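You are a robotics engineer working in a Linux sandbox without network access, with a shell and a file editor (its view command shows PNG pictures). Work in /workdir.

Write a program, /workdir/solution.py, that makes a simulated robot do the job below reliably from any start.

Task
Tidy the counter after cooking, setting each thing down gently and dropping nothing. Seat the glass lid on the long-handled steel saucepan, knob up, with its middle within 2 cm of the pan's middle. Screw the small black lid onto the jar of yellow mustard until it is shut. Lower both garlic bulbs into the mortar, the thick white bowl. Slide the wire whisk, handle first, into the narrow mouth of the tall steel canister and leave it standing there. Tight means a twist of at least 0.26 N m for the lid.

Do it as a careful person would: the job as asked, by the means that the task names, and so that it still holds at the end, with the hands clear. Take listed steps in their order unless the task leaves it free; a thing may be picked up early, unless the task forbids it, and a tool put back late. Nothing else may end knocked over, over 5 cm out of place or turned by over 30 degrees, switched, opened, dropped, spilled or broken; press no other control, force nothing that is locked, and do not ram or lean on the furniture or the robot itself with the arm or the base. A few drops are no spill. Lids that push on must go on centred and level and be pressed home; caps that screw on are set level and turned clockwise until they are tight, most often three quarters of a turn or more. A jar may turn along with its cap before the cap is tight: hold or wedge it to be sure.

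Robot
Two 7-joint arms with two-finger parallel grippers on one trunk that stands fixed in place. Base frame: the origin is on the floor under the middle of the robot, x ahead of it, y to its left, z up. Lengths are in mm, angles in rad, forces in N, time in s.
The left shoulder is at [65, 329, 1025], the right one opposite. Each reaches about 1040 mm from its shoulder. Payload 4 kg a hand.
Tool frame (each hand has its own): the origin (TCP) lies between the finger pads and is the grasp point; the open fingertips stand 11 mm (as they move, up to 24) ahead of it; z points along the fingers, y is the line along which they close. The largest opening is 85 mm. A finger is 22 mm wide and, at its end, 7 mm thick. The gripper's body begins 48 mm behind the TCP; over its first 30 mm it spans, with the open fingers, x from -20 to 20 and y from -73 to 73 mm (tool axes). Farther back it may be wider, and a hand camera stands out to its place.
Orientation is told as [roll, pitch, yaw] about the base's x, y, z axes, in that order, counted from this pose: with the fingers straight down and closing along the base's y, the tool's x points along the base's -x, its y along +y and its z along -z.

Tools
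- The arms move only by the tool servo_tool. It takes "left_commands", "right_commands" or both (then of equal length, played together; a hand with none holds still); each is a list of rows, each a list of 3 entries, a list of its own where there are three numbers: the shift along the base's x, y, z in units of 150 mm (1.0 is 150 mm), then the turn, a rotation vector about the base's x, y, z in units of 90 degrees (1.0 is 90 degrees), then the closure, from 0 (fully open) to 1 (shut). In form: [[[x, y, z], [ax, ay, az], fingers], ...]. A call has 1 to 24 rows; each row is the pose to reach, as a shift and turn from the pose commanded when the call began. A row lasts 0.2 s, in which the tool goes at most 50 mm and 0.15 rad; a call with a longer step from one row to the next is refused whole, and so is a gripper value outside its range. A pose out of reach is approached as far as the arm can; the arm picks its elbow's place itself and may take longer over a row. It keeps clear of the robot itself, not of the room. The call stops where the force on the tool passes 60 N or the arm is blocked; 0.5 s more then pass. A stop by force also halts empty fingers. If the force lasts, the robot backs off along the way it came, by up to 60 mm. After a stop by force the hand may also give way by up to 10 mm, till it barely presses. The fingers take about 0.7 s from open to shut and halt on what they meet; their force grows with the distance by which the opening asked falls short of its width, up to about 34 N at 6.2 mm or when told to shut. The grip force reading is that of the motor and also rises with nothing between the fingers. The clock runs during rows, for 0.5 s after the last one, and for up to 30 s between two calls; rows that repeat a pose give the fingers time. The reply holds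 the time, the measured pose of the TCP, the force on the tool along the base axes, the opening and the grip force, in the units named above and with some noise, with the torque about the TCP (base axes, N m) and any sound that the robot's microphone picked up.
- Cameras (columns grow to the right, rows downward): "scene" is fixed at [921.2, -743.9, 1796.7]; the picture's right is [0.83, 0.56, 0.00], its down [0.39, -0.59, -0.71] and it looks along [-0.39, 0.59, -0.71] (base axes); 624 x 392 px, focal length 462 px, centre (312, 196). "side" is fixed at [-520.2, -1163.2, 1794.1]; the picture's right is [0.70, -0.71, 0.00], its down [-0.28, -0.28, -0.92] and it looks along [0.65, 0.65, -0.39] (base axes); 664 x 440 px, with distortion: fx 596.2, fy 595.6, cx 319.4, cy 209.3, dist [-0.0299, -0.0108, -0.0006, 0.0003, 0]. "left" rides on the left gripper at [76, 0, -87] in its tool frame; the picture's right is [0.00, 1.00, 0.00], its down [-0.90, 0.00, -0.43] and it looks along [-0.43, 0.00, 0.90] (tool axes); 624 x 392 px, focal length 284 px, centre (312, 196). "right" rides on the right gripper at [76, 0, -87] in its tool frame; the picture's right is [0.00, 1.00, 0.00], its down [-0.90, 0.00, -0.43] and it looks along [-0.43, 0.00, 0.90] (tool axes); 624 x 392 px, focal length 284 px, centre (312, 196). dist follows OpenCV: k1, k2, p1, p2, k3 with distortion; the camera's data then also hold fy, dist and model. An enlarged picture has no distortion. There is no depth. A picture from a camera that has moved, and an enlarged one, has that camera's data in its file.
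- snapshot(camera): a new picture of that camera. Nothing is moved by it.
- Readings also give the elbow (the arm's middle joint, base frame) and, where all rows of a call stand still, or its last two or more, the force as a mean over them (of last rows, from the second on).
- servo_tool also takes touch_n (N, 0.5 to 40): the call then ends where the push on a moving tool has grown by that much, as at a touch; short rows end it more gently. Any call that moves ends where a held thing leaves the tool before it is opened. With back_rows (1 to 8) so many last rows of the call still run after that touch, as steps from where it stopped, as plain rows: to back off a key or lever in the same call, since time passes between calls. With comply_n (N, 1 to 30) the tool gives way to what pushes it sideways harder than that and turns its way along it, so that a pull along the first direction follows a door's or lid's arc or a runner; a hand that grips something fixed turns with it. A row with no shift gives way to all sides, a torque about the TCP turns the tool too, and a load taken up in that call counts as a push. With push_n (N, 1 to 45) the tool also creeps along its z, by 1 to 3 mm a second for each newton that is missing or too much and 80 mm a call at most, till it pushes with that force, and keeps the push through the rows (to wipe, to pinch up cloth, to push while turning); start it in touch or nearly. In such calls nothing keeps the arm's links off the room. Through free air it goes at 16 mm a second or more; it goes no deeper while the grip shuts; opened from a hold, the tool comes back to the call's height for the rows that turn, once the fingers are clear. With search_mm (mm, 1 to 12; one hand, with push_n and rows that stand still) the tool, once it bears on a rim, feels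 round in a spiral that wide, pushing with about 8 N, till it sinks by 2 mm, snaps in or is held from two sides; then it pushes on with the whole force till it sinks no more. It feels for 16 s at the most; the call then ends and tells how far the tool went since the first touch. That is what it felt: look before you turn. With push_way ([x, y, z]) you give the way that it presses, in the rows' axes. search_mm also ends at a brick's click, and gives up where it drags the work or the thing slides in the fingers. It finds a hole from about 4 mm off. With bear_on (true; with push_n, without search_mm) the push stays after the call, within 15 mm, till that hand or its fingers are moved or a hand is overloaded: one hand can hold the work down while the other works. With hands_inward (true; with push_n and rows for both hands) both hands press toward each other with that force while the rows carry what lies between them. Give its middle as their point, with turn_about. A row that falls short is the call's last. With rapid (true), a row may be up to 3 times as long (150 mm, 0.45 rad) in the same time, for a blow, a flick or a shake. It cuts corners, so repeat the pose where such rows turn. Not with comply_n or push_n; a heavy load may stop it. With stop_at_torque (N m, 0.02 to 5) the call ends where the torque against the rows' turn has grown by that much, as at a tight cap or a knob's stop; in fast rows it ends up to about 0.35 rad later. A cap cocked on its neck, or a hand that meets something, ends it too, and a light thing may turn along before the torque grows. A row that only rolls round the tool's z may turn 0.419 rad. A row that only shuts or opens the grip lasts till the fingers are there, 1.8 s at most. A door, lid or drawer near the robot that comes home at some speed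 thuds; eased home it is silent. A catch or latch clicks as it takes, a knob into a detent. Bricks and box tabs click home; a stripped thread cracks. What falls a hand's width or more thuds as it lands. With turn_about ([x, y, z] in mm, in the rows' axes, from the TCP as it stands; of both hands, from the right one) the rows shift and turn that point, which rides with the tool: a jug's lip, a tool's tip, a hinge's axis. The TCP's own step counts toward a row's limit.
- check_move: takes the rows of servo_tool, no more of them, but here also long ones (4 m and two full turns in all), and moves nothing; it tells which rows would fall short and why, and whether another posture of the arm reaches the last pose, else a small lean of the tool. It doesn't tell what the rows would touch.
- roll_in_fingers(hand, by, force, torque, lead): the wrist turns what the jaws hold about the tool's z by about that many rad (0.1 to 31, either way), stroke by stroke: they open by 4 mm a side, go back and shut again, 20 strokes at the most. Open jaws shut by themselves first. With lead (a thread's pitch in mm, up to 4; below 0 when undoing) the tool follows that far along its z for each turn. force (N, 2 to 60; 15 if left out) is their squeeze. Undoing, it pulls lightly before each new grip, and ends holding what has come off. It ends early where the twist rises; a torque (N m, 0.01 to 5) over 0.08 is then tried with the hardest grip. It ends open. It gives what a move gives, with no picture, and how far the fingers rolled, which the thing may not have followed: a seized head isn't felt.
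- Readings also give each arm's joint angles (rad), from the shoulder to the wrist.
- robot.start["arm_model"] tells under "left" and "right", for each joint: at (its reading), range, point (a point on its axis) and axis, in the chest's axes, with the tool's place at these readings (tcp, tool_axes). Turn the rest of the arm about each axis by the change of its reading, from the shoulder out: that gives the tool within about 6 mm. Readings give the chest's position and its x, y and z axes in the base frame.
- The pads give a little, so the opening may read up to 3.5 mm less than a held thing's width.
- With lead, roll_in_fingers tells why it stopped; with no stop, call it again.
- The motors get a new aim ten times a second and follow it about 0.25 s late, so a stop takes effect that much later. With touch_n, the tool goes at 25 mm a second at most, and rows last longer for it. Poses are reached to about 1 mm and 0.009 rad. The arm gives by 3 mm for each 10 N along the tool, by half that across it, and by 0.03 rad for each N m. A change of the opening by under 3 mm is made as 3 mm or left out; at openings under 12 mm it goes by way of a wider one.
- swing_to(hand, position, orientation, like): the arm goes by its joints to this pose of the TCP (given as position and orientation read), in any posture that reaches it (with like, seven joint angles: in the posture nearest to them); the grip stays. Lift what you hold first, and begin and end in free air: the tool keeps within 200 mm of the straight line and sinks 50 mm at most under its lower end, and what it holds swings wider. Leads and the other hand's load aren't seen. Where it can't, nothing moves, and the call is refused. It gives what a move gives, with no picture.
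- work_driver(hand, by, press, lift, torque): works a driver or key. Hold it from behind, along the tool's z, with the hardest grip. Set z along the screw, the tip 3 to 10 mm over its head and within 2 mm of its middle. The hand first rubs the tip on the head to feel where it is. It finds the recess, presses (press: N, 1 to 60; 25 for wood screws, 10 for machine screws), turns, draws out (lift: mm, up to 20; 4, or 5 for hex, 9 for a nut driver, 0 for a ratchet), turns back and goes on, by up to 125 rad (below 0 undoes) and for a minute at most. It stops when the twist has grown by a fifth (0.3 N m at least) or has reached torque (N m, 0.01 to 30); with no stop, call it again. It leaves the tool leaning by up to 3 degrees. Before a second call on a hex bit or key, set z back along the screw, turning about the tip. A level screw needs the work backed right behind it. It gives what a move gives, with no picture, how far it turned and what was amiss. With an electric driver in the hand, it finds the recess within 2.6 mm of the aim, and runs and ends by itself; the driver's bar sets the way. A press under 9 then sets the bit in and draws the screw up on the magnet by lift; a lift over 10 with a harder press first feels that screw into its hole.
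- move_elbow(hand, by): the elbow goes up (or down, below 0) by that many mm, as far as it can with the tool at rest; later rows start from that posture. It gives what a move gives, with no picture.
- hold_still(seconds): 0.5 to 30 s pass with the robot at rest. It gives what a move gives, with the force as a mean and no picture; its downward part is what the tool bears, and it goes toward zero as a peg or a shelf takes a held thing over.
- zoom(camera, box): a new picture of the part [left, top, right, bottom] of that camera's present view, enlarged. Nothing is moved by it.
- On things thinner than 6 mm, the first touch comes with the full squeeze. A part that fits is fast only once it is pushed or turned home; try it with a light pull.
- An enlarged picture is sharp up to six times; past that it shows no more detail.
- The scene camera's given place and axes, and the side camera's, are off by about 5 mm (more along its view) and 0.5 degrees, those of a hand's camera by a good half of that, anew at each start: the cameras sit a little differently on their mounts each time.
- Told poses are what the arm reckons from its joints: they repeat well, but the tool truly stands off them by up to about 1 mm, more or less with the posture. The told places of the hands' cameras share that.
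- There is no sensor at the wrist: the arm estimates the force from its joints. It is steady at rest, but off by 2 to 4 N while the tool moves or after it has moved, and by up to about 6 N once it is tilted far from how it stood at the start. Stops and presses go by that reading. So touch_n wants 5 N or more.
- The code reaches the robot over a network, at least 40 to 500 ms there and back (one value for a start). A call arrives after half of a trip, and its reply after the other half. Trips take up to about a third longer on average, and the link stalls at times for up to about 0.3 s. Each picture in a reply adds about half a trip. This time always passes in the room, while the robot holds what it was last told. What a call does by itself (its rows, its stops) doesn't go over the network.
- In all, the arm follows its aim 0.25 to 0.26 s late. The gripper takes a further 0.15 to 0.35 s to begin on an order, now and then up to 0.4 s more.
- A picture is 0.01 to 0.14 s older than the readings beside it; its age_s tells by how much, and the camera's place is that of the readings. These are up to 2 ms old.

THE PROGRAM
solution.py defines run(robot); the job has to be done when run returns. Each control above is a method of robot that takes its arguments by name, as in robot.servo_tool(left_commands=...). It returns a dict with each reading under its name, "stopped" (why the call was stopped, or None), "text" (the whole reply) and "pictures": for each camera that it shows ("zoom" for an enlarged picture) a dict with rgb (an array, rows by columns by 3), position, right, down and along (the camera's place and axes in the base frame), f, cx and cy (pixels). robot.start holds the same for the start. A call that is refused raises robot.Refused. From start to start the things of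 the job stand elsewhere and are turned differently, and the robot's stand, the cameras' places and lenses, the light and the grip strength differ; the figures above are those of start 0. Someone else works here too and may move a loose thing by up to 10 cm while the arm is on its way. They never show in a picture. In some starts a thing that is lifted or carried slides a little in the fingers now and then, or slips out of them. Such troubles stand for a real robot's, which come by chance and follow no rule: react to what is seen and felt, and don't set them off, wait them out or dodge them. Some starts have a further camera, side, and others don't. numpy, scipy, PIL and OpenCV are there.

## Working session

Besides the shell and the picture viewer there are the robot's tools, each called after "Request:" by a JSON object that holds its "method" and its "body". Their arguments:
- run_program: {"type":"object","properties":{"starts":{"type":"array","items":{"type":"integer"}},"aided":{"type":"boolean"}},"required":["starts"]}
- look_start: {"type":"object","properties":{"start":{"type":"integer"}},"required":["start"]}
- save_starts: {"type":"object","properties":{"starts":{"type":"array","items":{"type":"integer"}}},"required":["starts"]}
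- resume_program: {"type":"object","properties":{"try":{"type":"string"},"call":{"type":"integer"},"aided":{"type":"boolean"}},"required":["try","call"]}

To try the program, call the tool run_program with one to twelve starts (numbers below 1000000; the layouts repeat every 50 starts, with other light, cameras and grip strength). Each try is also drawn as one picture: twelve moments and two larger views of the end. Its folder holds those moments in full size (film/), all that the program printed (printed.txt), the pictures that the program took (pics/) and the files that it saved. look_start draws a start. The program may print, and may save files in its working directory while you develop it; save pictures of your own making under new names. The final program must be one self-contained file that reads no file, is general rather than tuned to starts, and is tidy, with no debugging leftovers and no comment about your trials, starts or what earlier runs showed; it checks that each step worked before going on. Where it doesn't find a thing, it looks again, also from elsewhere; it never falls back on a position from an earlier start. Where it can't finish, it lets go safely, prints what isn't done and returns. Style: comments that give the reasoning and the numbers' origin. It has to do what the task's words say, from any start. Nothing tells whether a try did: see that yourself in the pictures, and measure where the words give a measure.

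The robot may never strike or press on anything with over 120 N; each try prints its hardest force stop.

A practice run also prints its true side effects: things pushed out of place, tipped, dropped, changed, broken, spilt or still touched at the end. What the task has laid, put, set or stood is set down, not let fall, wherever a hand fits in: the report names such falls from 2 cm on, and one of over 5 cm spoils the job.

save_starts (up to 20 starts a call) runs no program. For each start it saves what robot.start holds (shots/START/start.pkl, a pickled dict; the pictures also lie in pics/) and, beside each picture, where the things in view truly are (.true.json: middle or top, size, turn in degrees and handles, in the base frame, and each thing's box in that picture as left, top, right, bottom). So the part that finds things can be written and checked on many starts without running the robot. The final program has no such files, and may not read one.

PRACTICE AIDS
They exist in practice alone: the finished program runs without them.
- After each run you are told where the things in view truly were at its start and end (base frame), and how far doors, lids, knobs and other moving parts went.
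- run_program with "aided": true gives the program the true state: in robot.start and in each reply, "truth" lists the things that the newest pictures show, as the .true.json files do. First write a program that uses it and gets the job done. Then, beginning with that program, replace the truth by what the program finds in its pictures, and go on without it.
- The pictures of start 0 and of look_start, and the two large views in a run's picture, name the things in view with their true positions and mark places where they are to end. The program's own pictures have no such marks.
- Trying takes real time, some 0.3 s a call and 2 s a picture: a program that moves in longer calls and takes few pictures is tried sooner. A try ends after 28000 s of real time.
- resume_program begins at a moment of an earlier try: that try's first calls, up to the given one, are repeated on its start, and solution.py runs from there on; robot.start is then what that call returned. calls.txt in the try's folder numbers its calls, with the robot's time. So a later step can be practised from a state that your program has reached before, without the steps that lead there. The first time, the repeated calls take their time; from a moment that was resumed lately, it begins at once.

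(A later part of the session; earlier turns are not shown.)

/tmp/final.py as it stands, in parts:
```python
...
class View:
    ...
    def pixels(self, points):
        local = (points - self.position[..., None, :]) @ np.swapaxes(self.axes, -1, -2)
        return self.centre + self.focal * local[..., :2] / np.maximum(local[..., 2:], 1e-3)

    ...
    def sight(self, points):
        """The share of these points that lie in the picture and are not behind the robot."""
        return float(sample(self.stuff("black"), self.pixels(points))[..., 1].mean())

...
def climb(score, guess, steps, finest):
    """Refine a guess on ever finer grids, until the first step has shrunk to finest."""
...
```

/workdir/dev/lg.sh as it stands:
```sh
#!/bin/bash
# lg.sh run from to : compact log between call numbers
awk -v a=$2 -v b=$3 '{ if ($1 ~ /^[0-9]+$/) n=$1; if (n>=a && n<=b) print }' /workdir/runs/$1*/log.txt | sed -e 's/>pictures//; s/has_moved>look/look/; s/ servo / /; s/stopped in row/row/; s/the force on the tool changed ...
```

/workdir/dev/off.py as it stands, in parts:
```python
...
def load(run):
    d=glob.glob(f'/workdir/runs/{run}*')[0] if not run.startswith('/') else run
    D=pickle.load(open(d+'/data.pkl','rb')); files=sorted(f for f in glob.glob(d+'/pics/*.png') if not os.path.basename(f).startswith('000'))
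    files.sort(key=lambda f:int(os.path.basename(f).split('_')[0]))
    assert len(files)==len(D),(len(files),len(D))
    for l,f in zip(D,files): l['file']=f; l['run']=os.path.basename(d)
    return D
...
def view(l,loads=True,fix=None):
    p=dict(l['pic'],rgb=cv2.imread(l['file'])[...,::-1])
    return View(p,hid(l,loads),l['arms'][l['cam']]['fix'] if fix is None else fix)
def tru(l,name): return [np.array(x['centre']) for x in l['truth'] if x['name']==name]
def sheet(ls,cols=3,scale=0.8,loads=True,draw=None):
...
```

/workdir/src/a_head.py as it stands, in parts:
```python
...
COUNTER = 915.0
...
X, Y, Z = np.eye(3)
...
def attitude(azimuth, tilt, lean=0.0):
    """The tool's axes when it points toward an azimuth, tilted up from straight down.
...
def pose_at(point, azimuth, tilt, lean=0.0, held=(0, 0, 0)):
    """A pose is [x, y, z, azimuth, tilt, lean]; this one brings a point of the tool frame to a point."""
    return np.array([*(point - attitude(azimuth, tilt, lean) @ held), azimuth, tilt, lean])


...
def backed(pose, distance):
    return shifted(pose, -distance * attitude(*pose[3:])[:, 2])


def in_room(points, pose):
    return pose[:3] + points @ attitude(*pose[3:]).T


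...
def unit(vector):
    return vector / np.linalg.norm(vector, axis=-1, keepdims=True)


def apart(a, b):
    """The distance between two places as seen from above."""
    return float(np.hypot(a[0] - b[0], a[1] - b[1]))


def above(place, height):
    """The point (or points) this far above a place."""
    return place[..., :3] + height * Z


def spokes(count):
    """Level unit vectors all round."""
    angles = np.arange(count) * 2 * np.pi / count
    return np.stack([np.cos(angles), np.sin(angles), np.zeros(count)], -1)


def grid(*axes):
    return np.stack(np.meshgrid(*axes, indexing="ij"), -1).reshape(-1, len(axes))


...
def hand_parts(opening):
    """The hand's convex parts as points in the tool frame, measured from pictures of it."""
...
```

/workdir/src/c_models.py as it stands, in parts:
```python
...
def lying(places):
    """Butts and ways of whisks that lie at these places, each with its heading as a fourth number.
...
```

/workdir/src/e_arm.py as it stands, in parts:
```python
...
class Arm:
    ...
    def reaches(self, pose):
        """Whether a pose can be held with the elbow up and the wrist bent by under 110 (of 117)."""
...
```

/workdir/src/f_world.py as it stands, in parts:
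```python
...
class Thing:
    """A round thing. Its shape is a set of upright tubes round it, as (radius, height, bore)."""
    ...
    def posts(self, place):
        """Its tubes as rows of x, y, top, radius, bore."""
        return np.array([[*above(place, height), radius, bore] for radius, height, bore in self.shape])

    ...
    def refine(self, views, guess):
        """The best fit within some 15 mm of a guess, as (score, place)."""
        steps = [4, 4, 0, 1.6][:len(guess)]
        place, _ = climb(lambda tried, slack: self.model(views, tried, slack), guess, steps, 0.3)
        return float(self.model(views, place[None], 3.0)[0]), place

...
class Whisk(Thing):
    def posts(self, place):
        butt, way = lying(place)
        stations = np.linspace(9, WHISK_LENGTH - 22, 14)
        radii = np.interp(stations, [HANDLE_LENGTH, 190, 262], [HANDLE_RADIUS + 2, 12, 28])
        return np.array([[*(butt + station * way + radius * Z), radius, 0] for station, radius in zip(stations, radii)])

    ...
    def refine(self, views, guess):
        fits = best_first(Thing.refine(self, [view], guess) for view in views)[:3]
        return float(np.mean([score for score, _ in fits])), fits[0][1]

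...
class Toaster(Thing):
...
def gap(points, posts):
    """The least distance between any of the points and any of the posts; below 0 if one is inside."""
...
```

```bash
cd /workdir; for s in 0 1 4 9; do echo == $s; grep -h "HANG\|TROUBLE\|inside\|rests" runs/017_start$s/log.txt | cut -c1-230; done; grep -h SURVEY runs/017_start[01]/log.txt | sed 's/.*\(.whisk.[^)]*\).*/\1/'
```

```text
== 0
   HANG like_band 0.66 [-28.4 -0.0 55.3] [0.560 0.003 -0.829] -> [-26.2 -0.2 56.0] [0.608 0.007 -0.794] tilt 3.5 centre [774.5 168.5 1090.7] [([771.0, 170.0, 1090.0], 0)]
   rests 0.7
   HANG like_cap 0.54 [0.1 0.0 23.5] [-0.003 0.000 -1.000] -> [-1.0 0.0 23.5] [0.007 0.000 -1.000] tilt 0.4 centre [638.7 87.8 1024.8] [([639.0, 89.0, 1025.0], 0)]
114 t255 R servo stow_garlic>bulbs_inside>inspect>travel [784.3 -64.4 1120.2 20.4 34.9 0.1] w80.0 F[0 -1 -3] q[0.1 0.8 -0.8 0.7 -2.4 -1.2 2.9]   
118 PIC right stow_garlic>bulbs_inside>views>pictures 
   inside [] [[612.0, -89.0, 937.0], [735.0, -89.0, 937.0]] [[860.0, -37.0, 960.0]]
140 t297 R servo stow_garlic>bulbs_inside>inspect>travel [784.7 -66.3 1120.6 19.7 35.0 0.2] w55.5 F[0 -1 -2] q[0.1 0.8 -0.8 0.7 -2.4 -1.2 2.9]   
144 PIC right stow_garlic>bulbs_inside>views>pictures 
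   inside ['[30 3 0]'] [[612.0, -89.0, 937.0], [890.0, -33.0, 967.0]] [[860.0, -37.0, 960.0]]
166 t339 R servo stow_garlic>bulbs_inside>inspect>travel [785.9 -68.5 1121.5 19.9 34.9 -0.1] w55.2 F[0 -3 -2] q[0.1 0.8 -0.8 0.7 -2.4 -1.2 2.9]   
170 PIC right stow_garlic>bulbs_inside>views>pictures 
   inside ['[-3 -10 0]', '[36 4 0]'] [[848.0, -48.0, 972.0], [892.0, -33.0, 967.0]] [[860.0, -37.0, 960.0]]
   TROUBLE ('there is no room to grip the whisk',) grip>aimed_anew>best_grip>_ti
   HANG like_whisk 0.66 [-207.4 0.0 -31.3] [0.983 -0.002 0.182] -> [-203.8 -5.8 -20.0] [0.990 0.025 0.139] tilt 3.1 centre [621.5 -457.8 1277.6] [([623.0, -459.0, 1280.0], 2)]
   TROUBLE ('the whisk is not seen in the canister',) sheathe_whisk>_ti
   TROUBLE ('the mortar is not where it seemed to be',) survey>inspect>has_moved>_ti
   TROUBLE ('the whisk is not where it seemed to be',) survey>inspect>has_moved>_ti
   TROUBLE ('the whisk is not seen in the canister',) sheathe_whisk>_ti
== 1
   HANG like_band 0.71 [-31.6 0.0 54.1] [0.613 -0.002 -0.790] -> [-31.4 -0.2 53.9] [0.612 0.003 -0.791] tilt 0.4 centre [818.6 220.4 1090.3] [([819.0, 220.0, 1090.0], 0)]
   rests 0.6
   HANG like_cap 0.46 [-0.1 0.0 23.2] [-0.003 -0.007 -1.000] -> [5.4 1.9 16.4] [-0.487 -0.151 -0.860] tilt 30.4 centre [666.5 166.6 1031.3] [([665.0, 166.0, 1026.0], 0)]
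   TROUBLE ('the left hand did not get there: out of reach',) close_jar>seat_cap>move>_ti
   HANG like_cap 0.53 [-0.0 0.0 22.5] [0.002 -0.003 -1.000] -> [-0.5 0.3 22.7] [0.017 -0.027 -0.999] tilt 1.5 centre [663.5 166.4 1025.4] [([664.0, 167.0, 1026.0], 0)]
223 t459 L servo stow_garlic>bulbs_inside>inspect>travel [830.7 60.1 1113.9 -19.3 39.8 0.2] w85.0 F[-0 -1 1] q[0.3 0.8 -0.0 0.6 0.0 1.0 -0.0]   
224 t460 L servo stow_garlic>bulbs_inside>inspect>travel [833.3 57.7 1113.4 -19.2 39.9 0.1] w85.0 F[1 1 -2] q[0.3 0.8 -0.0 0.6 0.0 1.0 -0.0]   
228 PIC left stow_garlic>bulbs_inside>views>pictures 
   inside [] [[616.0, 22.0, 937.0], [732.0, -50.0, 937.0]] [[920.0, 27.0, 960.0]]
250 t502 L servo stow_garlic>bulbs_inside>inspect>travel [836.0 55.8 1113.4 -19.5 40.1 0.5] w54.4 F[-0 -0 0] q[0.3 0.8 -0.0 0.6 0.0 1.0 -0.0]   
254 PIC left stow_garlic>bulbs_inside>views>pictures 
   inside ['[34 -7 0]'] [[616.0, 22.0, 937.0], [953.0, 20.0, 968.0]] [[920.0, 27.0, 960.0]]
276 t544 L servo stow_garlic>bulbs_inside>inspect>travel [835.7 56.7 1113.8 -19.3 40.3 0.3] w52.8 F[1 2 -0] q[0.3 0.8 -0.0 0.6 0.0 1.0 -0.0]   
280 PIC left stow_garlic>bulbs_inside>views>pictures 
   inside ['[36 -9 0]', '[-20 20 0]'] [[889.0, 50.0, 963.0], [953.0, 20.0, 968.0]] [[920.0, 27.0, 960.0]]
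   TROUBLE ('there is no room to grip the whisk',) pick>grip>best_grip>_ti
   TROUBLE ('there is no room to grip the whisk',) pick>grip>best_grip>_ti
   TROUBLE ('there is no room to grip the whisk',) pick>grip>best_grip>_ti
== 4
   HANG like_band 0.68 [-29.0 -0.0 55.6] [0.561 0.002 -0.828] -> [-29.4 -0.4 55.9] [0.565 0.008 -0.825] tilt 0.5 centre [772.7 271.4 1088.6] [([772.0, 271.0, 1090.0], 0)]
   rests -1.2
   rests 0.4
   rests 1.2
   TROUBLE ('the jar has been moved',) close_jar>grip>options>_ti
   HANG like_cap 0.64 [-0.3 0.0 23.1] [-0.003 -0.005 -1.000] -> [-3.6 -0.6 24.8] [-0.034 0.039 -0.999] tilt 3.3 centre [640.9 79.5 1024.8] [([641.0, 79.0, 1027.0], 0)]
204 t459 L servo stow_garlic>bulbs_inside>inspect>travel [781.0 80.6 1126.8 -19.5 29.9 -0.1] w85.0 F[1 -1 -0] q[0.4 0.8 0.3 0.5 -0.2 1.3 0.1]   
208 PIC left stow_garlic>bulbs_inside>views>pictures 
   inside [] [[594.0, 359.0, 937.0], [562.0, 298.0, 937.0]] [[846.0, 54.0, 960.0]]
231 t507 L servo stow_garlic>bulbs_inside>inspect>travel [780.2 77.6 1127.9 -19.4 30.1 -0.0] w55.1 F[1 -2 1] q[0.4 0.8 0.2 0.5 -0.2 1.3 0.1]   
235 PIC left stow_garlic>bulbs_inside>views>pictures 
   inside ['[25 -8 0]'] [[872.0, 46.0, 967.0], [562.0, 298.0, 937.0]] [[846.0, 54.0, 960.0]]
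   TROUBLE ('the left hand did not get there: stopped in row 6 (left hand): the held thing left the tool; the commanded pose is now the measured one',) lower_bulb>pick>move>_ti
275 t585 L servo bulbs_inside>inspect>travel>move [779.1 79.6 1127.1 -19.4 30.1 0.0] w85.0 F[0 -0 2] q[0.4 0.8 0.3 0.5 -0.3 1.3 0.1]   
279 PIC left stow_garlic>bulbs_inside>views>pictures 
   inside ['[27 -11 0]'] [[872.0, 46.0, 967.0], [575.0, 298.0, 937.0]] [[846.0, 54.0, 960.0]]
302 t631 L servo stow_garlic>bulbs_inside>inspect>travel [779.1 79.0 1128.4 -19.2 30.3 -0.1] w55.1 F[0 -2 1] q[0.4 0.8 0.3 0.5 -0.3 1.3 0.1]   
306 PIC left stow_garlic>bulbs_inside>views>pictures 
   inside ['[-13 -0 0]', '[28 -11 0]'] [[872.0, 45.0, 967.0], [826.0, 56.0, 971.0]] [[846.0, 54.0, 960.0]]
   TROUBLE ('there is no room to grip the whisk',) grip>aimed_anew>best_grip>_ti
   TROUBLE ('there is no room to grip the whisk',) grip>aimed_anew>best_grip>_ti
   HANG like_whisk 0.55 [-207.7 -0.0 -31.5] [0.982 0.001 0.189] -> [-218.2 -16.4 -30.8] [0.977 0.079 0.198] tilt 4.6 centre [603.1 -291.8 1261.9] [([606.0, -296.0, 1268.0], 0)]
   TROUBLE ('the whisk missed the mouth',) sheathe_whisk>insert_whisk>_ti
== 9
   HANG like_band 0.69 [-29.8 0.0 55.1] [0.564 -0.000 -0.826] -> [-29.9 0.1 56.9] [0.549 -0.002 -0.836] tilt 1.0 centre [719.9 270.1 1087.6] [([720.0, 270.0, 1089.0], 0)]
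   rests 0.0
   HANG like_cap 0.53 [-0.2 -0.0 22.7] [-0.003 0.003 -1.000] -> [-0.4 0.2 22.7] [-0.011 -0.012 -1.000] tilt 0.8 centre [602.6 14.6 1026.2] [([603.0, 15.0, 1027.0], 1)]
106 t262 L servo stow_garlic>bulbs_inside>inspect>travel [757.7 99.9 1132.2 -18.0 25.2 -0.2] w85.0 F[-2 -0 0] q[0.3 0.8 0.1 0.5 -0.1 1.4 0.0]   
110 PIC left stow_garlic>bulbs_inside>views>pictures 
   inside [] [[638.0, 94.0, 937.0], [628.0, -159.0, 937.0]] [[816.0, 82.0, 960.0]]
133 t310 L servo stow_garlic>bulbs_inside>inspect>travel [760.3 100.3 1133.2 -18.0 25.1 0.3] w52.7 F[-1 0 -1] q[0.3 0.8 0.1 0.4 -0.1 1.5 0.0]   
137 PIC left stow_garlic>bulbs_inside>views>pictures 
   inside ['[29 -7 0]'] [[638.0, 94.0, 937.0], [848.0, 74.0, 967.0]] [[816.0, 82.0, 960.0]]
159 t354 L servo stow_garlic>bulbs_inside>inspect>travel [761.0 101.1 1133.0 -17.8 24.8 -0.4] w55.2 F[-1 -0 1] q[0.3 0.8 0.1 0.4 -0.1 1.5 0.0]   
165 PIC left stow_garlic>bulbs_inside>views>pictures 
   inside ['[37 -4 0]', '[-7 11 0]'] [[803.0, 88.0, 967.0], [848.0, 74.0, 967.0]] [[816.0, 82.0, 960.0]]
   TROUBLE ('the right hand did not get there: stopped in row 8 (right hand): the held thing left the tool; the commanded pose is now the measured one',) sheathe_whisk>insert_whisk>travel>_ti
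   TROUBLE ('there is no room to grip the whisk',) pick>grip>best_grip>_ti
   TROUBLE ('there is no room to grip the whisk',) grip>aimed_anew>best_grip>_ti
'whisk', '[700 -176 915 2]', 0.89
'whisk', '[696 -170 915 2]', 0.39
'whisk', None, 0.37
'whisk', '[751 -127 915 4]', 0.0
'whisk', '[744 -116 915 3]', 0.0
'whisk', '[974 -213 915 2]', 0.62
'whisk', '[979 -212 915 3]', 0.64
```

```bash
cd /workdir; cat > /tmp/a.py <<'E'
exec(open('dev/off.py').read())
for run,n0 in (('017_start0',170),('017_start1',280),('017_start4',306),('017_start9',200)):
    D=load(run)
    for l in [l for l in D if l['n']>=n0][:7]:
        P={k[:-1]:v for k,v in l['places'].items()}
        if P.get('whisk') is None: continue
        pl=P['whisk']; butt,way=lying(pl); point=np.array([*(butt+212*way)[:2],COUNTER+21]); hand=np.concatenate(hand_parts(62))
        R=Arm(None,{}, 'right',-1); out=[]
        T={'toaster':Toaster('t',None),'mortar':Thing('m',None,(70,91,61)),'canister':Thing('c',None,(29,180,0))}
        for tilt in (-20,0,10,20,30,40):
            pose=pose_at(point,pl[3],tilt,0,held=10*Z); sw=np.concatenate([in_room(hand,backed(pose,d)) for d in (0,33,66,100)])
            out.append(f"{tilt}:{int(R.reaches(pose))}{int(R.reaches(backed(pose,100)))} z{sw[:,2].min()-COUNTER:.1f} "+'/'.join(f'{gap(sw,t.posts(P[k])):.0f}' for k,t in T.items() if P[k] is not None))
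        print(run[-1],l['n'],l['where'][-30:],pl.round(),P['toaster'].round(),' | '.join(out))
E
python3 /tmp/a.py | cut -c1-250; dev/lg.sh 017_start0 170 200 170 | grep -v PIC
```

```text
0 170 ic>bulbs_inside>views>pictures [ 689. -174.  915.    4.] [ 866. -359.  915.] -20:00 z9.1 33/23/40 | 0:00 z12.3 32/40/40 | 10:11 z10.5 33/40/40 | 20:11 z9.1 37/40/40 | 30:11 z8.0 39/40/40 | 40:11 z7.3 40/40/40
0 174 has_moved>look>views>pictures [ 689. -174.  915.    4.] [ 866. -359.  915.] -20:00 z9.1 33/23/40 | 0:00 z12.3 32/40/40 | 10:11 z10.5 33/40/40 | 20:11 z9.1 37/40/40 | 30:11 z8.0 39/40/40 | 40:11 z7.3 40/40/40
0 183 survey>pictures [ 699. -172.  915.    1.] [ 866. -359.  915.] -20:00 z9.1 29/18/40 | 0:00 z12.3 29/38/40 | 10:10 z10.5 30/40/40 | 20:11 z9.1 33/40/40 | 30:11 z8.0 35/40/40 | 40:11 z7.3 37/40/40
0 186 survey>pictures [ 699. -172.  915.    1.] [ 866. -359.  915.] -20:00 z9.1 29/18/40 | 0:00 z12.3 29/38/40 | 10:10 z10.5 30/40/40 | 20:11 z9.1 33/40/40 | 30:11 z8.0 35/40/40 | 40:11 z7.3 37/40/40
0 191 survey>pictures [ 699. -172.  915.    1.] [ 866. -359.  915.] -20:00 z9.1 29/18/40 | 0:00 z12.3 29/38/40 | 10:10 z10.5 30/40/40 | 20:11 z9.1 33/40/40 | 30:11 z8.0 35/40/40 | 40:11 z7.3 37/40/40
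0 194 survey>pictures [ 699. -172.  915.    1.] [ 866. -359.  915.] -20:00 z9.1 29/18/40 | 0:00 z12.3 29/38/40 | 10:10 z10.5 30/40/40 | 20:11 z9.1 33/40/40 | 30:11 z8.0 35/40/40 | 40:11 z7.3 37/40/40
0 199 has_moved>look>views>pictures [ 696. -170.  915.    2.] [ 866. -359.  915.] -20:00 z9.1 32/17/40 | 0:00 z12.3 32/39/40 | 10:10 z10.5 33/40/40 | 20:11 z9.1 36/40/40 | 30:11 z8.0 38/40/40 | 40:11 z7.3 40/40/40
1 280 ic>bulbs_inside>views>pictures [ 979. -213.  915.    3.] [ 911. -307.  915.] -20:00 z9.1 -15/40/40 | 0:00 z12.3 -23/40/40 | 10:00 z10.5 -40/40/40 | 20:00 z9.1 -47/40/40 | 30:00 z8.0 -47/40/40 | 40:00 z7.3 -46/40/40
1 288 survey>pictures [ 979. -213.  915.    3.] [ 911. -307.  915.] -20:00 z9.1 -15/40/40 | 0:00 z12.3 -23/40/40 | 10:00 z10.5 -40/40/40 | 20:00 z9.1 -47/40/40 | 30:00 z8.0 -47/40/40 | 40:00 z7.3 -46/40/40
1 291 survey>pictures [ 979. -213.  915.    3.] [ 911. -307.  915.] -20:00 z9.1 -15/40/40 | 0:00 z12.3 -23/40/40 | 10:00 z10.5 -40/40/40 | 20:00 z9.1 -47/40/40 | 30:00 z8.0 -47/40/40 | 40:00 z7.3 -46/40/40
1 296 survey>pictures [ 979. -213.  915.    3.] [ 911. -307.  915.] -20:00 z9.1 -15/40/40 | 0:00 z12.3 -23/40/40 | 10:00 z10.5 -40/40/40 | 20:00 z9.1 -47/40/40 | 30:00 z8.0 -47/40/40 | 40:00 z7.3 -46/40/40
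1 299 survey>pictures [ 979. -213.  915.    3.] [ 911. -307.  915.] -20:00 z9.1 -15/40/40 | 0:00 z12.3 -23/40/40 | 10:00 z10.5 -40/40/40 | 20:00 z9.1 -47/40/40 | 30:00 z8.0 -47/40/40 | 40:00 z7.3 -46/40/40
1 304 has_moved>look>views>pictures [ 744. -117.  915.    2.] [ 909. -308.  915.] -20:00 z9.1 36/34/40 | 0:00 z12.3 35/40/40 | 10:00 z10.5 35/40/40 | 20:11 z9.1 38/40/40 | 30:11 z8.0 40/40/40 | 40:11 z7.3 40/40/40
1 307 has_moved>look>views>pictures [ 744. -117.  915.    2.] [ 909. -308.  915.] -20:00 z9.1 36/34/40 | 0:00 z12.3 35/40/40 | 10:00 z10.5 35/40/40 | 20:11 z9.1 38/40/40 | 30:11 z8.0 40/40/40 | 40:11 z7.3 40/40/40
4 306 ic>bulbs_inside>views>pictures [701. -69. 915.   2.] [ 862. -257.  915.] -20:00 z9.1 33/3/40 | 0:00 z12.3 31/20/40 | 10:00 z10.5 31/27/40 | 20:11 z9.1 34/32/40 | 30:11 z8.0 36/38/40 | 40:11 z7.3 37/38/40
4 313 has_moved>look>views>pictures [701. -69. 915.   2.] [ 862. -257.  915.] -20:00 z9.1 33/3/40 | 0:00 z12.3 31/20/40 | 10:00 z10.5 31/27/40 | 20:11 z9.1 34/32/40 | 30:11 z8.0 36/38/40 | 40:11 z7.3 37/38/40
4 316 has_moved>look>views>pictures [699. -71. 915.   1.] [ 862. -257.  915.] -20:00 z9.1 27/5/40 | 0:00 z12.3 27/22/40 | 10:00 z10.5 28/29/40 | 20:11 z9.1 31/35/40 | 30:11 z8.0 33/40/40 | 40:11 z7.3 34/40/40
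4 324 survey>pictures [701. -71. 915.   0.] [ 862. -257.  915.] -20:00 z9.1 27/4/40 | 0:00 z12.3 27/21/40 | 10:00 z10.5 27/27/40 | 20:11 z9.1 30/33/40 | 30:11 z8.0 32/38/40 | 40:11 z7.3 34/40/40
4 327 survey>pictures [701. -71. 915.   0.] [ 862. -257.  915.] -20:00 z9.1 27/4/40 | 0:00 z12.3 27/21/40 | 10:00 z10.5 27/27/40 | 20:11 z9.1 30/33/40 | 30:11 z8.0 32/38/40 | 40:11 z7.3 34/40/40
4 332 survey>pictures [701. -71. 915.   0.] [ 862. -257.  915.] -20:00 z9.1 27/4/40 | 0:00 z12.3 27/21/40 | 10:00 z10.5 27/27/40 | 20:11 z9.1 30/33/40 | 30:11 z8.0 32/38/40 | 40:11 z7.3 34/40/40
4 335 survey>pictures [701. -71. 915.   0.] [ 862. -257.  915.] -20:00 z9.1 27/4/40 | 0:00 z12.3 27/21/40 | 10:00 z10.5 27/27/40 | 20:11 z9.1 30/33/40 | 30:11 z8.0 32/38/40 | 40:11 z7.3 34/40/40
9 205 has_moved>look>views>pictures [629. -47. 915.  21.] [ 807. -257.  915.] -20:00 z9.1 40/-3/40 | 0:00 z12.3 40/25/40 | 10:11 z10.5 40/40/40 | 20:11 z9.1 40/40/40 | 30:11 z8.0 40/40/40 | 40:11 z7.3 40/40/40
9 208 has_moved>look>views>pictures [629. -47. 915.  21.] [ 807. -257.  915.] -20:00 z9.1 40/-3/40 | 0:00 z12.3 40/25/40 | 10:11 z10.5 40/40/40 | 20:11 z9.1 40/40/40 | 30:11 z8.0 40/40/40 | 40:11 z7.3 40/40/40
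9 213 has_moved>look>views>pictures [629. -47. 915.  21.] [ 807. -257.  915.] -20:00 z9.1 40/-4/40 | 0:00 z12.3 40/25/40 | 10:11 z10.5 40/40/40 | 20:11 z9.1 40/40/40 | 30:11 z8.0 40/40/40 | 40:11 z7.3 40/40/40
9 220 survey>pictures [630. -45. 915.  21.] [ 807. -257.  915.] -20:00 z9.1 40/-4/40 | 0:00 z12.3 40/25/40 | 10:11 z10.5 40/40/40 | 20:11 z9.1 40/40/40 | 30:11 z8.0 40/40/40 | 40:11 z7.3 40/40/40
9 223 survey>pictures [630. -45. 915.  21.] [ 807. -257.  915.] -20:00 z9.1 40/-4/40 | 0:00 z12.3 40/25/40 | 10:11 z10.5 40/40/40 | 20:11 z9.1 40/40/40 | 30:11 z8.0 40/40/40 | 40:11 z7.3 40/40/40
9 228 survey>pictures [630. -45. 915.  21.] [ 807. -257.  915.] -20:00 z9.1 40/-4/40 | 0:00 z12.3 40/25/40 | 10:11 z10.5 40/40/40 | 20:11 z9.1 40/40/40 | 30:11 z8.0 40/40/40 | 40:11 z7.3 40/40/40
   inside ['[-3 -10 0]', '[36 4 0]'] [[848.0, -48.0, 972.0], [892.0, -33.0, 967.0]] [[860.0, -37.0, 960.0]]
171 t346 R insert_whisk>pick>grip>travel [735.3 -169.8 1043.5 4.0 10.2 0.3] w55.2 F[-2 -1 -1] q[0.1 1.0 -0.7 0.4 -2.5 -1.7 2.8]   
172 t347 R insert_whisk>pick>grip>open_to [735.1 -170.0 1043.7 4.0 10.2 0.3] w62.0 F[-2 -1 -2] q[0.1 1.0 -0.7 0.4 -2.5 -1.7 2.8]   
       whisk[699 -172 1]0.84[0.7 0.7]
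   TROUBLE ('there is no room to grip the whisk',) grip>aimed_anew>best_grip>_ti
177 t359 R let_go>park>travel [613.9 -196.9 1252.0 13.8 83.4 -0.3] w62.0 F[4 -4 -2] q[-1.0 0.7 -1.9 2.1 -0.9 -0.9 1.4]   
178 t360 R let_go>park>travel [600.3 -200.2 1264.9 14.6 91.6 -0.1] w62.0 F[4 -2 -1] q[-1.0 0.7 -1.9 2.2 -0.6 -1.0 1.2]   
179 t367 R swing let_go>park>swing [429.6 -420.2 1285.5 -0.1 42.0 -0.1] w62.0 F[1 -2 -1] q[-0.1 -0.3 0.2 1.6 -0.2 1.2 0.4]   
180 t369 R let_go>park>open_to [429.8 -420.0 1285.4 -0.1 42.0 -0.1] w84.8 F[1 -2 -1] q[-0.1 -0.3 0.2 1.6 -0.2 1.2 0.4]   
181 t372 L survey>travel [570.1 339.7 1290.2 0.2 41.8 0.2] w85.0 F[-0 -1 -1] q[0.3 -0.0 0.3 1.3 -0.0 1.1 0.0]   
184 t376 L survey>travel [570.0 99.6 1290.3 -10.0 42.0 -0.3] w85.0 F[-1 1 -1] q[0.6 0.1 0.0 1.2 0.3 1.1 -0.4]   
187 t382 L survey>travel>park>travel [430.1 420.1 1284.4 -0.2 42.1 0.2] w85.0 F[-1 -0 -1] q[0.4 -0.4 0.5 1.6 0.1 1.1 0.1]   
188 t383 L survey>travel>park>open_to [430.3 420.2 1284.5 -0.2 42.1 0.2] w85.0 F[-1 0 -1] q[0.4 -0.4 0.5 1.6 0.1 1.1 0.1]   
189 t387 R survey>travel [570.8 -79.8 1289.3 9.8 41.8 0.1] w84.8 F[-0 -4 -0] q[0.2 0.2 -0.5 1.1 0.5 1.2 -0.6]   
192 t392 R survey>travel [569.9 -320.2 1289.7 -0.3 42.1 0.1] w85.0 F[-1 -1 -0] q[-0.2 -0.0 -0.2 1.3 0.0 1.1 -0.0]   
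195 t397 R inspect>travel>park>travel [429.8 -419.9 1285.5 0.2 41.9 -0.2] w85.0 F[2 -1 -2] q[-0.3 -0.3 0.1 1.6 -0.3 1.2 0.4]   
196 t398 R inspect>travel>park>open_to [430.0 -419.9 1285.4 0.2 41.9 -0.2] w85.0 F[2 -1 -2] q[-0.3 -0.3 0.1 1.6 -0.3 1.2 0.4]   
197 t402 L survey>inspect>travel [711.8 182.9 1185.8 -12.6 24.9 -0.4] w85.0 F[-0 -1 -2] q[0.4 0.6 0.5 0.7 -0.3 1.5 0.1]   
       saucepan[768 172]0.76[-1.8 1.5] jar[650 89]0.59[-0.5 -0.5] whisk[696 -170 2]0.67[-1.6 2.7]
200 t407 L survey>inspect>travel [594.1 111.8 1134.2 -22.3 24.9 0.4] w85.0 F[-0 0 -1] q[0.7 0.3 0.5 1.3 -0.2 1.1 0.1]   
```

```bash
cd /workdir; grep -B12 "jar has been" runs/017_start4/log.txt | grep -v PIC | cut -c1-170; grep -h -B4 "TROUBLE.*left the tool" runs/017_start[49]/log.txt | cut -c1-230; grep -h -A14 "insert_whisk>pick>grip>open_to.* w3" runs/017_start[04]/log.txt | grep "^[0-9]* t.* R" | cut -c1-200
```

```text
       black lid[554 160]0.84[3.5 0.2] garlic[592 360]0.48[-2.5 1.0] garlic[562 300]0.55[0.0 2.0]
101 t209 L servo close_jar>pick>grip>move [553.4 159.9 972.7 -18.9 0.1 0.0] w68.6 F[0 0 -0] q[0.3 0.6 -0.1 1.3 0.1 1.2 -0.0]   
102 t212 L servo pick>grip>feel>creep [553.9 159.6 938.3 -18.9 0.1 0.0] w68.6 F[0 -1 1] q[0.3 0.6 -0.1 1.4 0.1 1.2 -0.0]   
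103 t214 L servo close_jar>pick>grip>open_to [553.9 159.7 938.5 -18.9 0.1 0.0] w50.5 F[1 -1 1] q[0.3 0.6 -0.1 1.4 0.1 1.2 -0.0]   
104 t216 L servo close_jar>pick>move [553.6 160.3 958.5 -18.9 0.1 0.0] w50.5 F[2 -2 -0] q[0.3 0.6 -0.1 1.4 0.1 1.2 -0.0]   ('[-4 1 16]', 0) 
105 t221 L servo close_jar>travel [590.9 359.5 1058.7 44.9 -0.0 -0.2] w50.5 F[0 -0 0] q[0.0 0.5 0.2 1.1 -0.1 1.5 -0.7]   ('[-5 0 17]', 1) 
106 t223 L servo close_jar>travel [591.0 359.2 996.9 44.8 -0.1 0.0] w50.5 F[1 -1 1] q[0.0 0.6 0.2 1.2 -0.1 1.3 -0.6]   ('[2 2 60]', 0) 
107 t228 R servo close_jar>grip>travel [535.6 14.6 985.1 24.9 75.2 0.1] w85.0 F[3 -1 4] q[0.4 0.7 -0.6 2.3 -0.5 -1.3 0.4]   
108 t229 R servo close_jar>grip>open_to [535.6 14.6 985.0 24.9 75.2 0.1] w80.5 F[3 -1 4] q[0.4 0.7 -0.6 2.3 -0.5 -1.3 0.4]   
       jar[668 59]0.60[1.5 1.0] whisk[700 -67 2]0.59[1.7 5.7]
   TROUBLE ('the jar has been moved',) close_jar>grip>options>_ti
243 t522 L servo lower_bulb>pick>grip>move [536.8 301.7 975.7 -3.7 29.9 -0.2] w68.3 F[-1 -2 1] q[0.3 0.2 0.3 2.1 -0.2 0.4 0.2]   
244 t525 L servo pick>grip>feel>creep [554.5 299.7 946.4 -3.7 30.3 0.0] w68.3 F[1 -2 2] q[0.3 0.3 0.3 2.1 -0.3 0.3 0.3]   
245 t527 L servo lower_bulb>pick>grip>open_to [554.7 300.3 948.7 -3.3 30.6 0.0] w45.9 F[0 -2 4] q[0.3 0.3 0.3 2.1 -0.3 0.3 0.3]   
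246 t529 L servo stow_garlic>lower_bulb>pick>move [556.0 300.5 973.4 -3.4 31.0 -0.1] w0.0 F[-1 -2 6] q[0.3 0.2 0.3 2.0 -0.2 0.4 0.2] STOP stopped in row 6 (left hand): the held thing left the tool; the commanded pose is now the   
   TROUBLE ('the left hand did not get there: stopped in row 6 (left hand): the held thing left the tool; the commanded pose is now the measured one',) lower_bulb>pick>move>_ti
--
177 t383 R servo pick>grip>feel>creep [714.5 -70.0 946.0 2.0 10.0 0.0] w62.4 F[-0 0 -0] q[0.4 1.0 -0.2 0.7 0.2 1.3 -0.4]   
178 t385 R servo insert_whisk>pick>grip>open_to [713.7 -70.5 946.3 2.0 10.1 0.0] w37.6 F[0 -1 0] q[0.4 0.9 -0.2 0.7 0.2 1.3 -0.4]   
179 t387 R servo sheathe_whisk>insert_whisk>pick>move [714.5 -70.4 966.2 2.0 10.0 0.0] w37.6 F[-0 -1 0] q[0.4 0.9 -0.2 0.6 0.2 1.4 -0.4]   ('[-69 0 2]', 86) 
180 t389 R servo sheathe_whisk>insert_whisk>travel [668.5 -90.0 1092.9 2.0 10.2 0.1] w0.0 F[-0 1 1] q[0.4 0.8 -0.2 0.5 0.2 1.6 -0.4] STOP stopped in row 8 (right hand): the held thing left the tool; the commanded pose is now the  
   TROUBLE ('the right hand did not get there: stopped in row 8 (right hand): the held thing left the tool; the commanded pose is now the measured one',) sheathe_whisk>insert_whisk>travel>_ti
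217 t437 R servo insert_whisk>pick>grip>open_to [763.1 -171.7 945.7 -0.3 14.8 -0.1] w37.5 F[0 -1 -0] q[0.2 0.9 -0.2 0.8 0.2 1.2 -0.3]   
218 t439 R servo sheathe_whisk>insert_whisk>pick>move [763.0 -171.5 965.8 -0.3 14.8 -0.1] w37.5 F[1 -0 -4] q[0.2 0.9 -0.2 0.7 0.2 1.3 -0.3]   ('[-67 3 -4]', 86) 
219 t444 R servo sheathe_whisk>insert_whisk>travel [684.0 -328.8 1281.7 21.3 60.5 0.0] w32.8 F[1 -4 -2] q[-0.9 0.3 -0.9 1.4 -0.4 0.7 0.7]   ('[-56 -0 1]', 38) 
220 t448 R servo sheathe_whisk>insert_whisk>travel [614.1 -466.8 1335.1 39.8 100.8 0.0] w32.8 F[5 -6 -1] q[-1.5 1.0 -1.7 1.5 -0.7 0.6 1.7]   ('[-56 -0 1]', 2) 
232 t469 R servo sheathe_whisk>insert_whisk>move [614.0 -466.7 1319.1 39.8 97.7 -1.1] w32.8 F[4 -5 -1] q[-1.5 1.0 -1.6 1.5 -0.7 0.6 1.7]   ('[-56 -0 2]', 2) 
233 t473 R servo sheathe_whisk>insert_whisk>feel>creep [614.8 -467.2 1269.7 40.4 98.3 -1.6] w32.8 F[4 -7 -2] q[-1.5 1.1 -1.6 1.6 -0.7 0.6 1.8]   ('[-57 -0 2]', 2) 
396 t815 R servo insert_whisk>pick>grip>open_to [763.2 -70.5 947.0 1.7 15.2 0.5] w38.0 F[3 -0 3] q[0.3 1.1 -0.5 0.5 0.6 1.4 -0.5]   
397 t817 R servo sheathe_whisk>insert_whisk>pick>move [763.1 -70.8 965.9 1.7 15.1 0.5] w38.0 F[2 1 -0] q[0.3 1.1 -0.5 0.5 0.6 1.4 -0.5]   ('[-68 0 -3]', 86) 
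398 t822 R servo sheathe_whisk>insert_whisk>travel [697.0 -166.8 1258.1 25.4 50.3 0.1] w38.0 F[1 -2 2] q[-0.4 0.4 -0.9 1.2 0.3 0.8 0.0]   ('[-68 1 -3]', 51) 
399 t826 R servo sheathe_whisk>insert_whisk>travel [600.9 -305.4 1335.5 59.8 101.0 0.0] w38.0 F[3 -1 3] q[-1.2 1.3 -2.0 1.6 0.0 0.6 1.1]   ('[-68 -0 -2]', 0) 
411 t845 R servo sheathe_whisk>insert_whisk>move [598.1 -305.9 1335.3 60.0 101.4 -4.5] w38.0 F[2 -2 4] q[-1.2 1.3 -2.0 1.6 0.1 0.6 1.1]   ('[-67 -0 -2]', 5) 
412 t848 R servo sheathe_whisk>insert_whisk>feel>creep [598.0 -307.8 1308.0 60.0 101.6 -4.5] w38.0 F[2 1 7] q[-1.2 1.4 -2.0 1.6 0.1 0.6 1.2] STOP stopped in row 12 (right hand): the force on the tool 
```

```bash
cd /workdir; cat > /tmp/a.py <<'E'
exec(open('dev/off.py').read())
ls=[]
for run in ('017_start1','017_start4'):
    ls+=[l for l in load(run) if 'seat_cap' in l['where']][:2]
sheet(ls,cols=2,scale=1.0,loads=False)
E
python3 /tmp/a.py
```

```text
(no output)
```

View /tmp/m1.png

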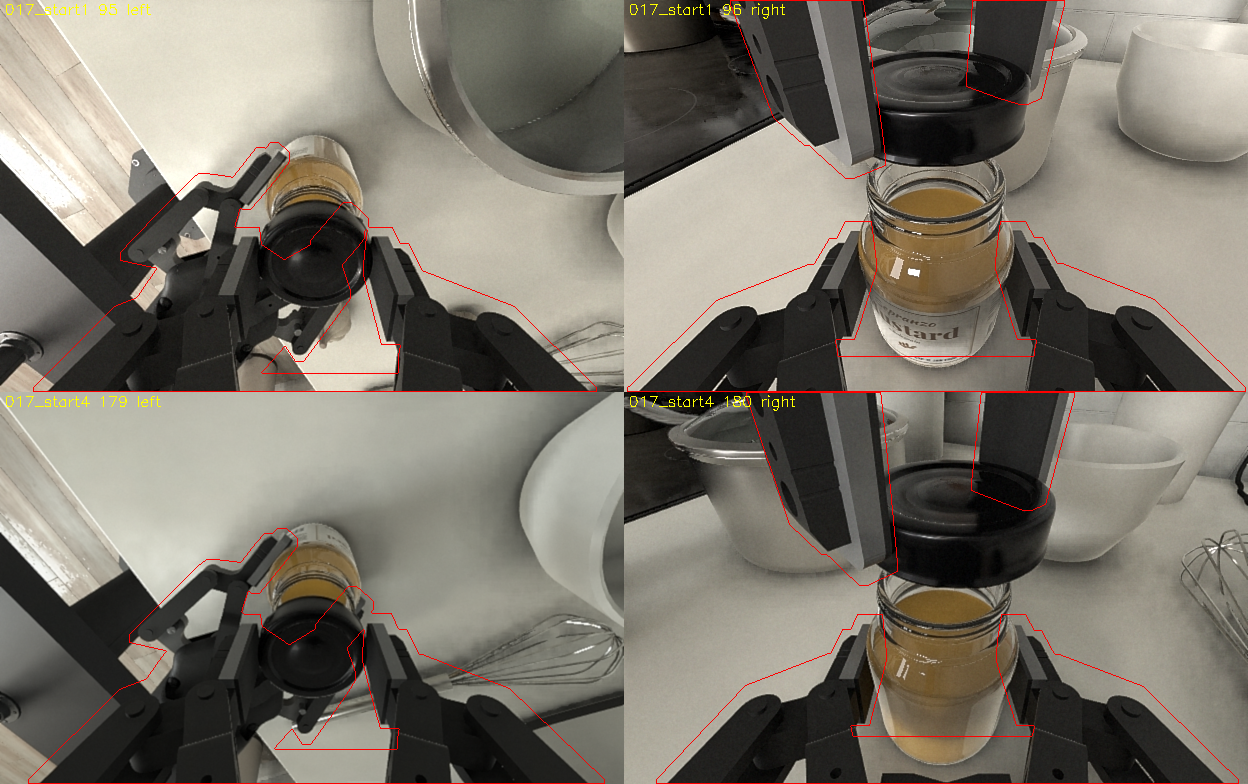

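```bash
cd /workdir; grep -o "jar\[[^]]*\][0-9.]*\[[^]]*\]" runs/017_start4/log.txt | head -20 | tr '\n' ' '; cat > dev/t_fix.py <<'E'
exec(open('/workdir/dev/off.py').read())
from scipy.optimize import least_squares
MODELS={'lid':(like_cap,6.5,10),'saucepan lid':(like_lid,29,55),'steel canister':(like_canister,90,180),'mustard jar':(like_jar,43,80)}
def observations(D,cam):
    O=[]
    for l in D:
        if l['cam']!=cam: continue
        for x in l['truth']:
            if x['name'] in MODELS and x['tilt']<1:
                m,dz,h=MODELS[x['name']]; c=np.array(x['centre'])-dz*Z
                if abs(c[2]-COUNTER)>1.5 or (x['name']=='mustard jar' and not tru(l,'lid')): continue
                c[2]=COUNTER; v=view(l,fix=np.zeros(4)); p=above(c,h)
                if v.sight(p+30*spokes(12))<0.95 or np.linalg.norm(v.position-p)>420 or apart(v.position,p)>1.1*(v.position[2]-p[2]): continue
                v=view(l,fix=D[-1]['arms'][cam]['fix']); s,q=Thing('x',m).refine([v],c)
                if s>0.7: O.append((l,p,v.pixels(above(q,h))[0],q-c,x['name']))
    return O
def solve(O):
    V=[view(l,fix=np.zeros(4)) for l,*_ in O]
    def res(f):
        r=[]
        for v,(l,p,px,_,_) in zip(V,O):
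            loc=Rotation.from_rotvec(f[3:],degrees=True).apply((p-v.position)@v.axes.T-f[:3]); r+=list((v.centre+v.focal*loc[:2]/loc[2]-px)*loc[2]/v.focal)
        return np.concatenate([r,f[:3]/8,f[3:]/0.8])
    s=least_squares(res,np.zeros(6),loss='soft_l1'); return s.x,np.std(s.fun[:-6])
if __name__=='__main__':
  for run in sys.argv[1:]:
    D=load(run)
    for cam in ('left','right'):
        O=observations(D,cam); f,sd=solve(O); e=np.array([o[3][:2] for o in O])
        print(run,cam,len(O),'used',D[-1]['arms'][cam]['fix'].round(1),'best',f.round(1),round(sd,1),'err',e.mean(0).round(1),np.abs(e).max(0).round(1))
E
python3 dev/t_fix.py 017_start0 017_start1 017_start4 016_start4 017_start9 016_start9
```

```text
jar[668 59]0.58[1.2 1.2] jar[668 59]1.07[1.2 1.2] jar[668 58]1.04[0.5 0.5] jar[668 58]0.90[0.5 0.5] jar[668 58]0.91[0.5 0.5] jar[631 58]0.61[-36.2 0.5] jar[668 59]0.60[1.5 1.0] jar[668 59]1.07[1.2 1.2] jar[668 59]1.05[0.5 0.8] jar[668 58]0.61[1.2 0.2] jar[668 59]0.68[0.5 1.0] jar[642 82]0.89[-0.5 0.2] jar[667 59]0.75[0.1 0.7] jar[667 59]0.43[0.1 0.7] jar[668 57]0.75[0.8 -0.6] jar[668 57]0.74[1.1 -0.6] jar[665 60]0.90[-1.7 2.4] 017_start0 left 10 used [-1.5  1.6  3.4  0.1] best [-1.3  0.7  2.9  0.1 -0.   0.1] 0.3 err [-0.2  0.6] [0.8 1.2]
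017_start0 right 4 used [ 0.8 -2.9 -0.1 -0. ] best [-0.3 -2.6 -2.3 -0.1  0.  -0. ] 0.2 err [ 0.8 -0.8] [1.5 1. ]
017_start1 left 18 used [-0.6 -2.5  2.4 -0. ] best [ 0.  -3.1  0.7 -0.2 -0.1 -0.2] 0.6 err [-1.   1.5] [4.2 2.8]
017_start1 right 9 used [ 0.8 -0.5  0.2 -0.1] best [ 0.9 -0.7  0.3 -0.   0.1  0.1] 0.5 err [-0.3 -0.3] [1.5 1.2]
017_start4 left 21 used [-0.1 -1.7 -0.4 -0.1] best [ 1.2 -0.2 -4.8 -0.2  0.1 -0.1] 0.7 err [0.8 0.8] [3.5 4.2]
017_start4 right 8 used [-3.2 -1.6 -6.1  0.2] best [-1.1 -1.1 -5.8  0.   0.3  0.3] 0.2 err [0.5 0.5] [1.2 1. ]
016_start4 left 9 used [ 0.1 -1.8 -0.6 -0. ] best [ 0.2 -2.5 -3.9  0.2 -0.1 -0.1] 0.2 err [-0.2  0.6] [2.2 3.8]
016_start4 right 2 used [-3.1 -1.7 -6.3  0.2] best [-1.1 -0.5 -5.1 -0.   0.3  0.2] 0.2 err [0.4 0.8] [1.2 1. ]
017_start9 left 7 used [ 2.  -1.4  0.2  0. ] best [ 2.3 -1.   0.5 -0.3 -0.  -0.2] 0.2 err [-0.5  0.5] [0.8 1.2]
017_start9 right 1 used [-1.2 -0.3  0.  -0.5] best [-1.5 -1.3  0.2 -0.1  0.1 -0. ] 0.0 err [-1.  0.] [1. 0.]
016_start9 left 18 used [ 2.2 -1.3  0.2 -0.1] best [ 2.7 -1.6  1.2 -0.   0.1 -0. ] 0.4 err [-0.6  0. ] [1.5 1.5]
016_start9 right 2 used [-1.2 -0.5 -0.1 -0.4] best [-1.4 -1.5  0.2 -0.1  0.1 -0. ] 0.1 err [-1.1  0.1] [1.2 0.2]
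```

```bash
cd /workdir; grep -h "seat_cap>feel" runs/017_start*/log.txt | cut -c1-130; cat > dev/t_hang.py <<'E'
exec(open('/workdir/dev/off.py').read())
def hang(model, views, pose, held, pen=(0.003,0.003), swing=30, rock=15, slide=15, k=3):
    foot, axis = held
    def slid(rows):
        turns = Rotation.from_rotvec(rows[:, :2] @ [Y, unit(np.cross(Y, axis))], degrees=True)
        return 10 * Z + turns.apply(foot - 10 * Z) + rows[:, 2:] @ [X, Z], turns.apply(axis)
    def score(rows, step):
        feet, axes = slid(rows)
        upright = [view.upright(in_room(feet, pose), axes @ attitude(*pose[3:]).T) for view in views]
        return model(upright, np.zeros_like(feet), max(k * step, 1.5)) - np.linalg.norm(rows*[pen[0],pen[0],pen[1],pen[1]], axis=1)
    coarse = grid(np.arange(-swing, swing+.1, 1.5), np.arange(-rock, rock+.1, 1.5), *[np.linspace(-slide, slide, 7)] * 2)
    scores = np.concatenate([score(part, 1.5) for part in np.array_split(coarse, 10)])
    best, value = climb(score, coarse[np.argmax(scores)], [1, 1, slide/6, slide/6], 0.1)
    return value, tuple(part[0] for part in slid(best[None])), best
def groups(key,n):
    for run in sorted(glob.glob('/workdir/runs/01[7-9]_start*')+glob.glob('/workdir/runs/02*_start*')):
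        ls=[l for l in load(run) if key(l['where'])]
        for i in range(0,len(ls)-n+1,n): yield run[-10:],ls[i:i+n]
if __name__=='__main__':
  for run,ls in groups(lambda w:'seat_cap' in w,2):
    pose=ls[0]['arms']['left']['pose']; t=tru(ls[1],'lid')[0]; V=[view(l,False) for l in ls]; held=(np.array([0,0,23.]),Z@attitude(*pose[3:]))
    out=[]
    for vs,kw in ((V,dict(pen=(0.006,0.003),swing=15,rock=6,slide=6)),(V[1:],dict(pen=(0.006,0.003),swing=15,rock=6,slide=6)),(V[1:],dict(pen=(0.006,0.006)))):
        s,h,b=hang(like_cap,vs,pose,held,**kw); out.append(f"{s:.2f} {b.round(0)} e{(in_room(h[0]+6.5*h[1],pose)-t).round(1)}")
    print(run,' | '.join(out))
E
python3 dev/t_hang.py
```

```text
84 t174 L servo close_jar>seat_cap>feel>creep [639.6 90.4 1024.3 65.9 0.3 0.2] w50.8 F[-0 -0 1] q[0.5 0.8 0.3 0.6 -0.2 1.7 -1.5] S
87 t179 L servo close_jar>seat_cap>feel>creep [641.5 90.2 1024.4 66.3 0.3 0.1] w50.8 F[-0 -0 2] q[0.5 0.9 0.3 0.6 -0.2 1.7 -1.5] S
90 t184 L servo close_jar>seat_cap>feel>creep [640.1 91.9 1024.4 65.8 0.4 -0.6] w50.8 F[1 -1 2] q[0.5 0.8 0.3 0.7 -0.2 1.6 -1.5] S
93 t188 L servo close_jar>seat_cap>feel>creep [637.8 91.9 1024.3 65.8 0.2 -0.2] w50.8 F[-1 -0 2] q[0.5 0.8 0.3 0.7 -0.2 1.7 -1.5] 
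96 t194 L servo close_jar>seat_cap>feel>creep [637.5 90.0 1017.6 66.2 0.4 -0.3] w50.8 F[0 -1 3] q[0.5 0.8 0.3 0.7 -0.2 1.6 -1.5] S
98 t195 L servo close_jar>seat_cap>feel>creep [664.4 167.3 1030.1 66.2 -17.1 4.7] w50.9 F[-1 1 -1] q[0.1 1.1 -0.2 0.1 -0.1 2.1 -1.
99 t196 L servo close_jar>seat_cap>feel>move [662.7 166.8 1029.9 66.1 -18.5 4.7] w50.9 F[2 -1 -0] q[0.1 1.1 -0.4 0.1 0.1 2.0 -1.5]
100 t197 L servo close_jar>seat_cap>feel>creep [661.1 167.4 1027.1 66.1 -20.9 5.2] w50.4 F[-0 -2 0] q[0.1 1.1 -0.4 0.1 0.0 2.1 -1.
101 t198 L servo close_jar>seat_cap>feel>move [660.1 167.3 1027.3 66.5 -22.0 5.3] w50.4 F[-0 2 0] q[0.1 1.1 -0.4 0.1 0.0 2.1 -1.5]
102 t200 L servo close_jar>seat_cap>feel>creep [660.2 167.1 1026.8 66.4 -22.8 5.3] w50.4 F[1 0 2] q[0.1 1.1 -0.4 0.1 0.0 2.1 -1.5]
184 t358 L servo close_jar>seat_cap>feel>creep [664.2 167.2 1023.4 65.9 0.9 1.3] w50.4 F[1 1 0] q[0.3 0.9 0.1 0.6 -0.0 1.7 -1.4] S
187 t362 L servo close_jar>seat_cap>feel>creep [666.3 166.7 1022.6 65.9 0.8 1.0] w50.4 F[-1 2 0] q[0.3 0.9 0.1 0.6 -0.0 1.7 -1.4] 
190 t367 L servo close_jar>seat_cap>feel>creep [665.2 168.6 1023.1 65.9 1.0 1.1] w50.4 F[1 3 1] q[0.3 0.9 0.1 0.6 -0.0 1.7 -1.4] S
193 t372 L servo close_jar>seat_cap>feel>creep [663.5 168.3 1023.1 65.9 0.9 1.3] w50.4 F[-0 4 -1] q[0.3 0.9 0.1 0.6 -0.0 1.7 -1.4]
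196 t376 L servo close_jar>seat_cap>feel>creep [661.7 166.4 1023.8 66.0 1.3 1.5] w50.4 F[0 2 -0] q[0.3 0.9 0.1 0.6 -0.0 1.7 -1.4] 
199 t380 L servo close_jar>seat_cap>feel>creep [663.4 164.8 1023.4 65.9 1.1 1.2] w50.4 F[1 0 0] q[0.3 0.9 0.1 0.6 -0.0 1.7 -1.4] S
202 t386 L servo close_jar>seat_cap>feel>creep [664.9 164.9 1016.5 66.0 1.2 1.4] w50.4 F[-2 0 -0] q[0.3 0.9 0.1 0.6 -0.0 1.7 -1.4]
182 t380 L servo close_jar>seat_cap>feel>creep [643.5 86.6 1017.4 66.0 -2.0 -1.7] w50.5 F[1 -1 2] q[0.5 0.8 0.5 0.7 -0.4 1.6 -1.4]
84 t183 L servo close_jar>seat_cap>feel>creep [603.2 14.2 1016.6 36.2 -0.3 0.6] w50.4 F[1 -0 1] q[0.5 0.9 0.1 0.6 -0.1 1.7 -1.1] S
017_start0 0.54 [ 0.  0. -1.  0.] e[-0.2 -1.2 -0.1] | 0.49 [-2.  1.  1.  2.] e[ 0.4  0.1 -1.2] | 0.48 [-0.  0.  0.  1.] e[ 0.2 -0.3 -0.5]
017_start1 0.57 [-0.  1.  1.  0.] e[-0.1 -0.6 -0.6] | 0.50 [-1.  1.  2.  1.] e[ 0.4  0.4 -1.3] | 0.50 [-1.  0.  2.  1.] e[ 0.3  0.4 -1.2]
017_start1 0.53 [-1.  2. -0. -0.] e[-0.4 -0.6 -0.6] | 0.50 [0. 0. 1. 1.] e[ 0.1  1.  -1.5] | 0.47 [-1.  3.  0.  0.] e[-0.   0.1 -0.9]
017_start4 0.64 [ 2. -2. -4.  2.] e[-0.1  0.5 -2.2] | 0.60 [ 0.  2. -4.  1.] e[ 0.2  0.  -1.6] | 0.54 [ 0. -1. -4.  2.] e[-0.   0.3 -2.1]
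017_start9 0.51 [-2.  3. -0. -0.] e[-0.3 -0.5 -0.7] | 0.45 [-1.  3.  0.  0.] e[ 0.3 -0.1 -1.1] | 0.44 [-1.  3.  0.  0.] e[ 0.3 -0.1 -1.1]
```

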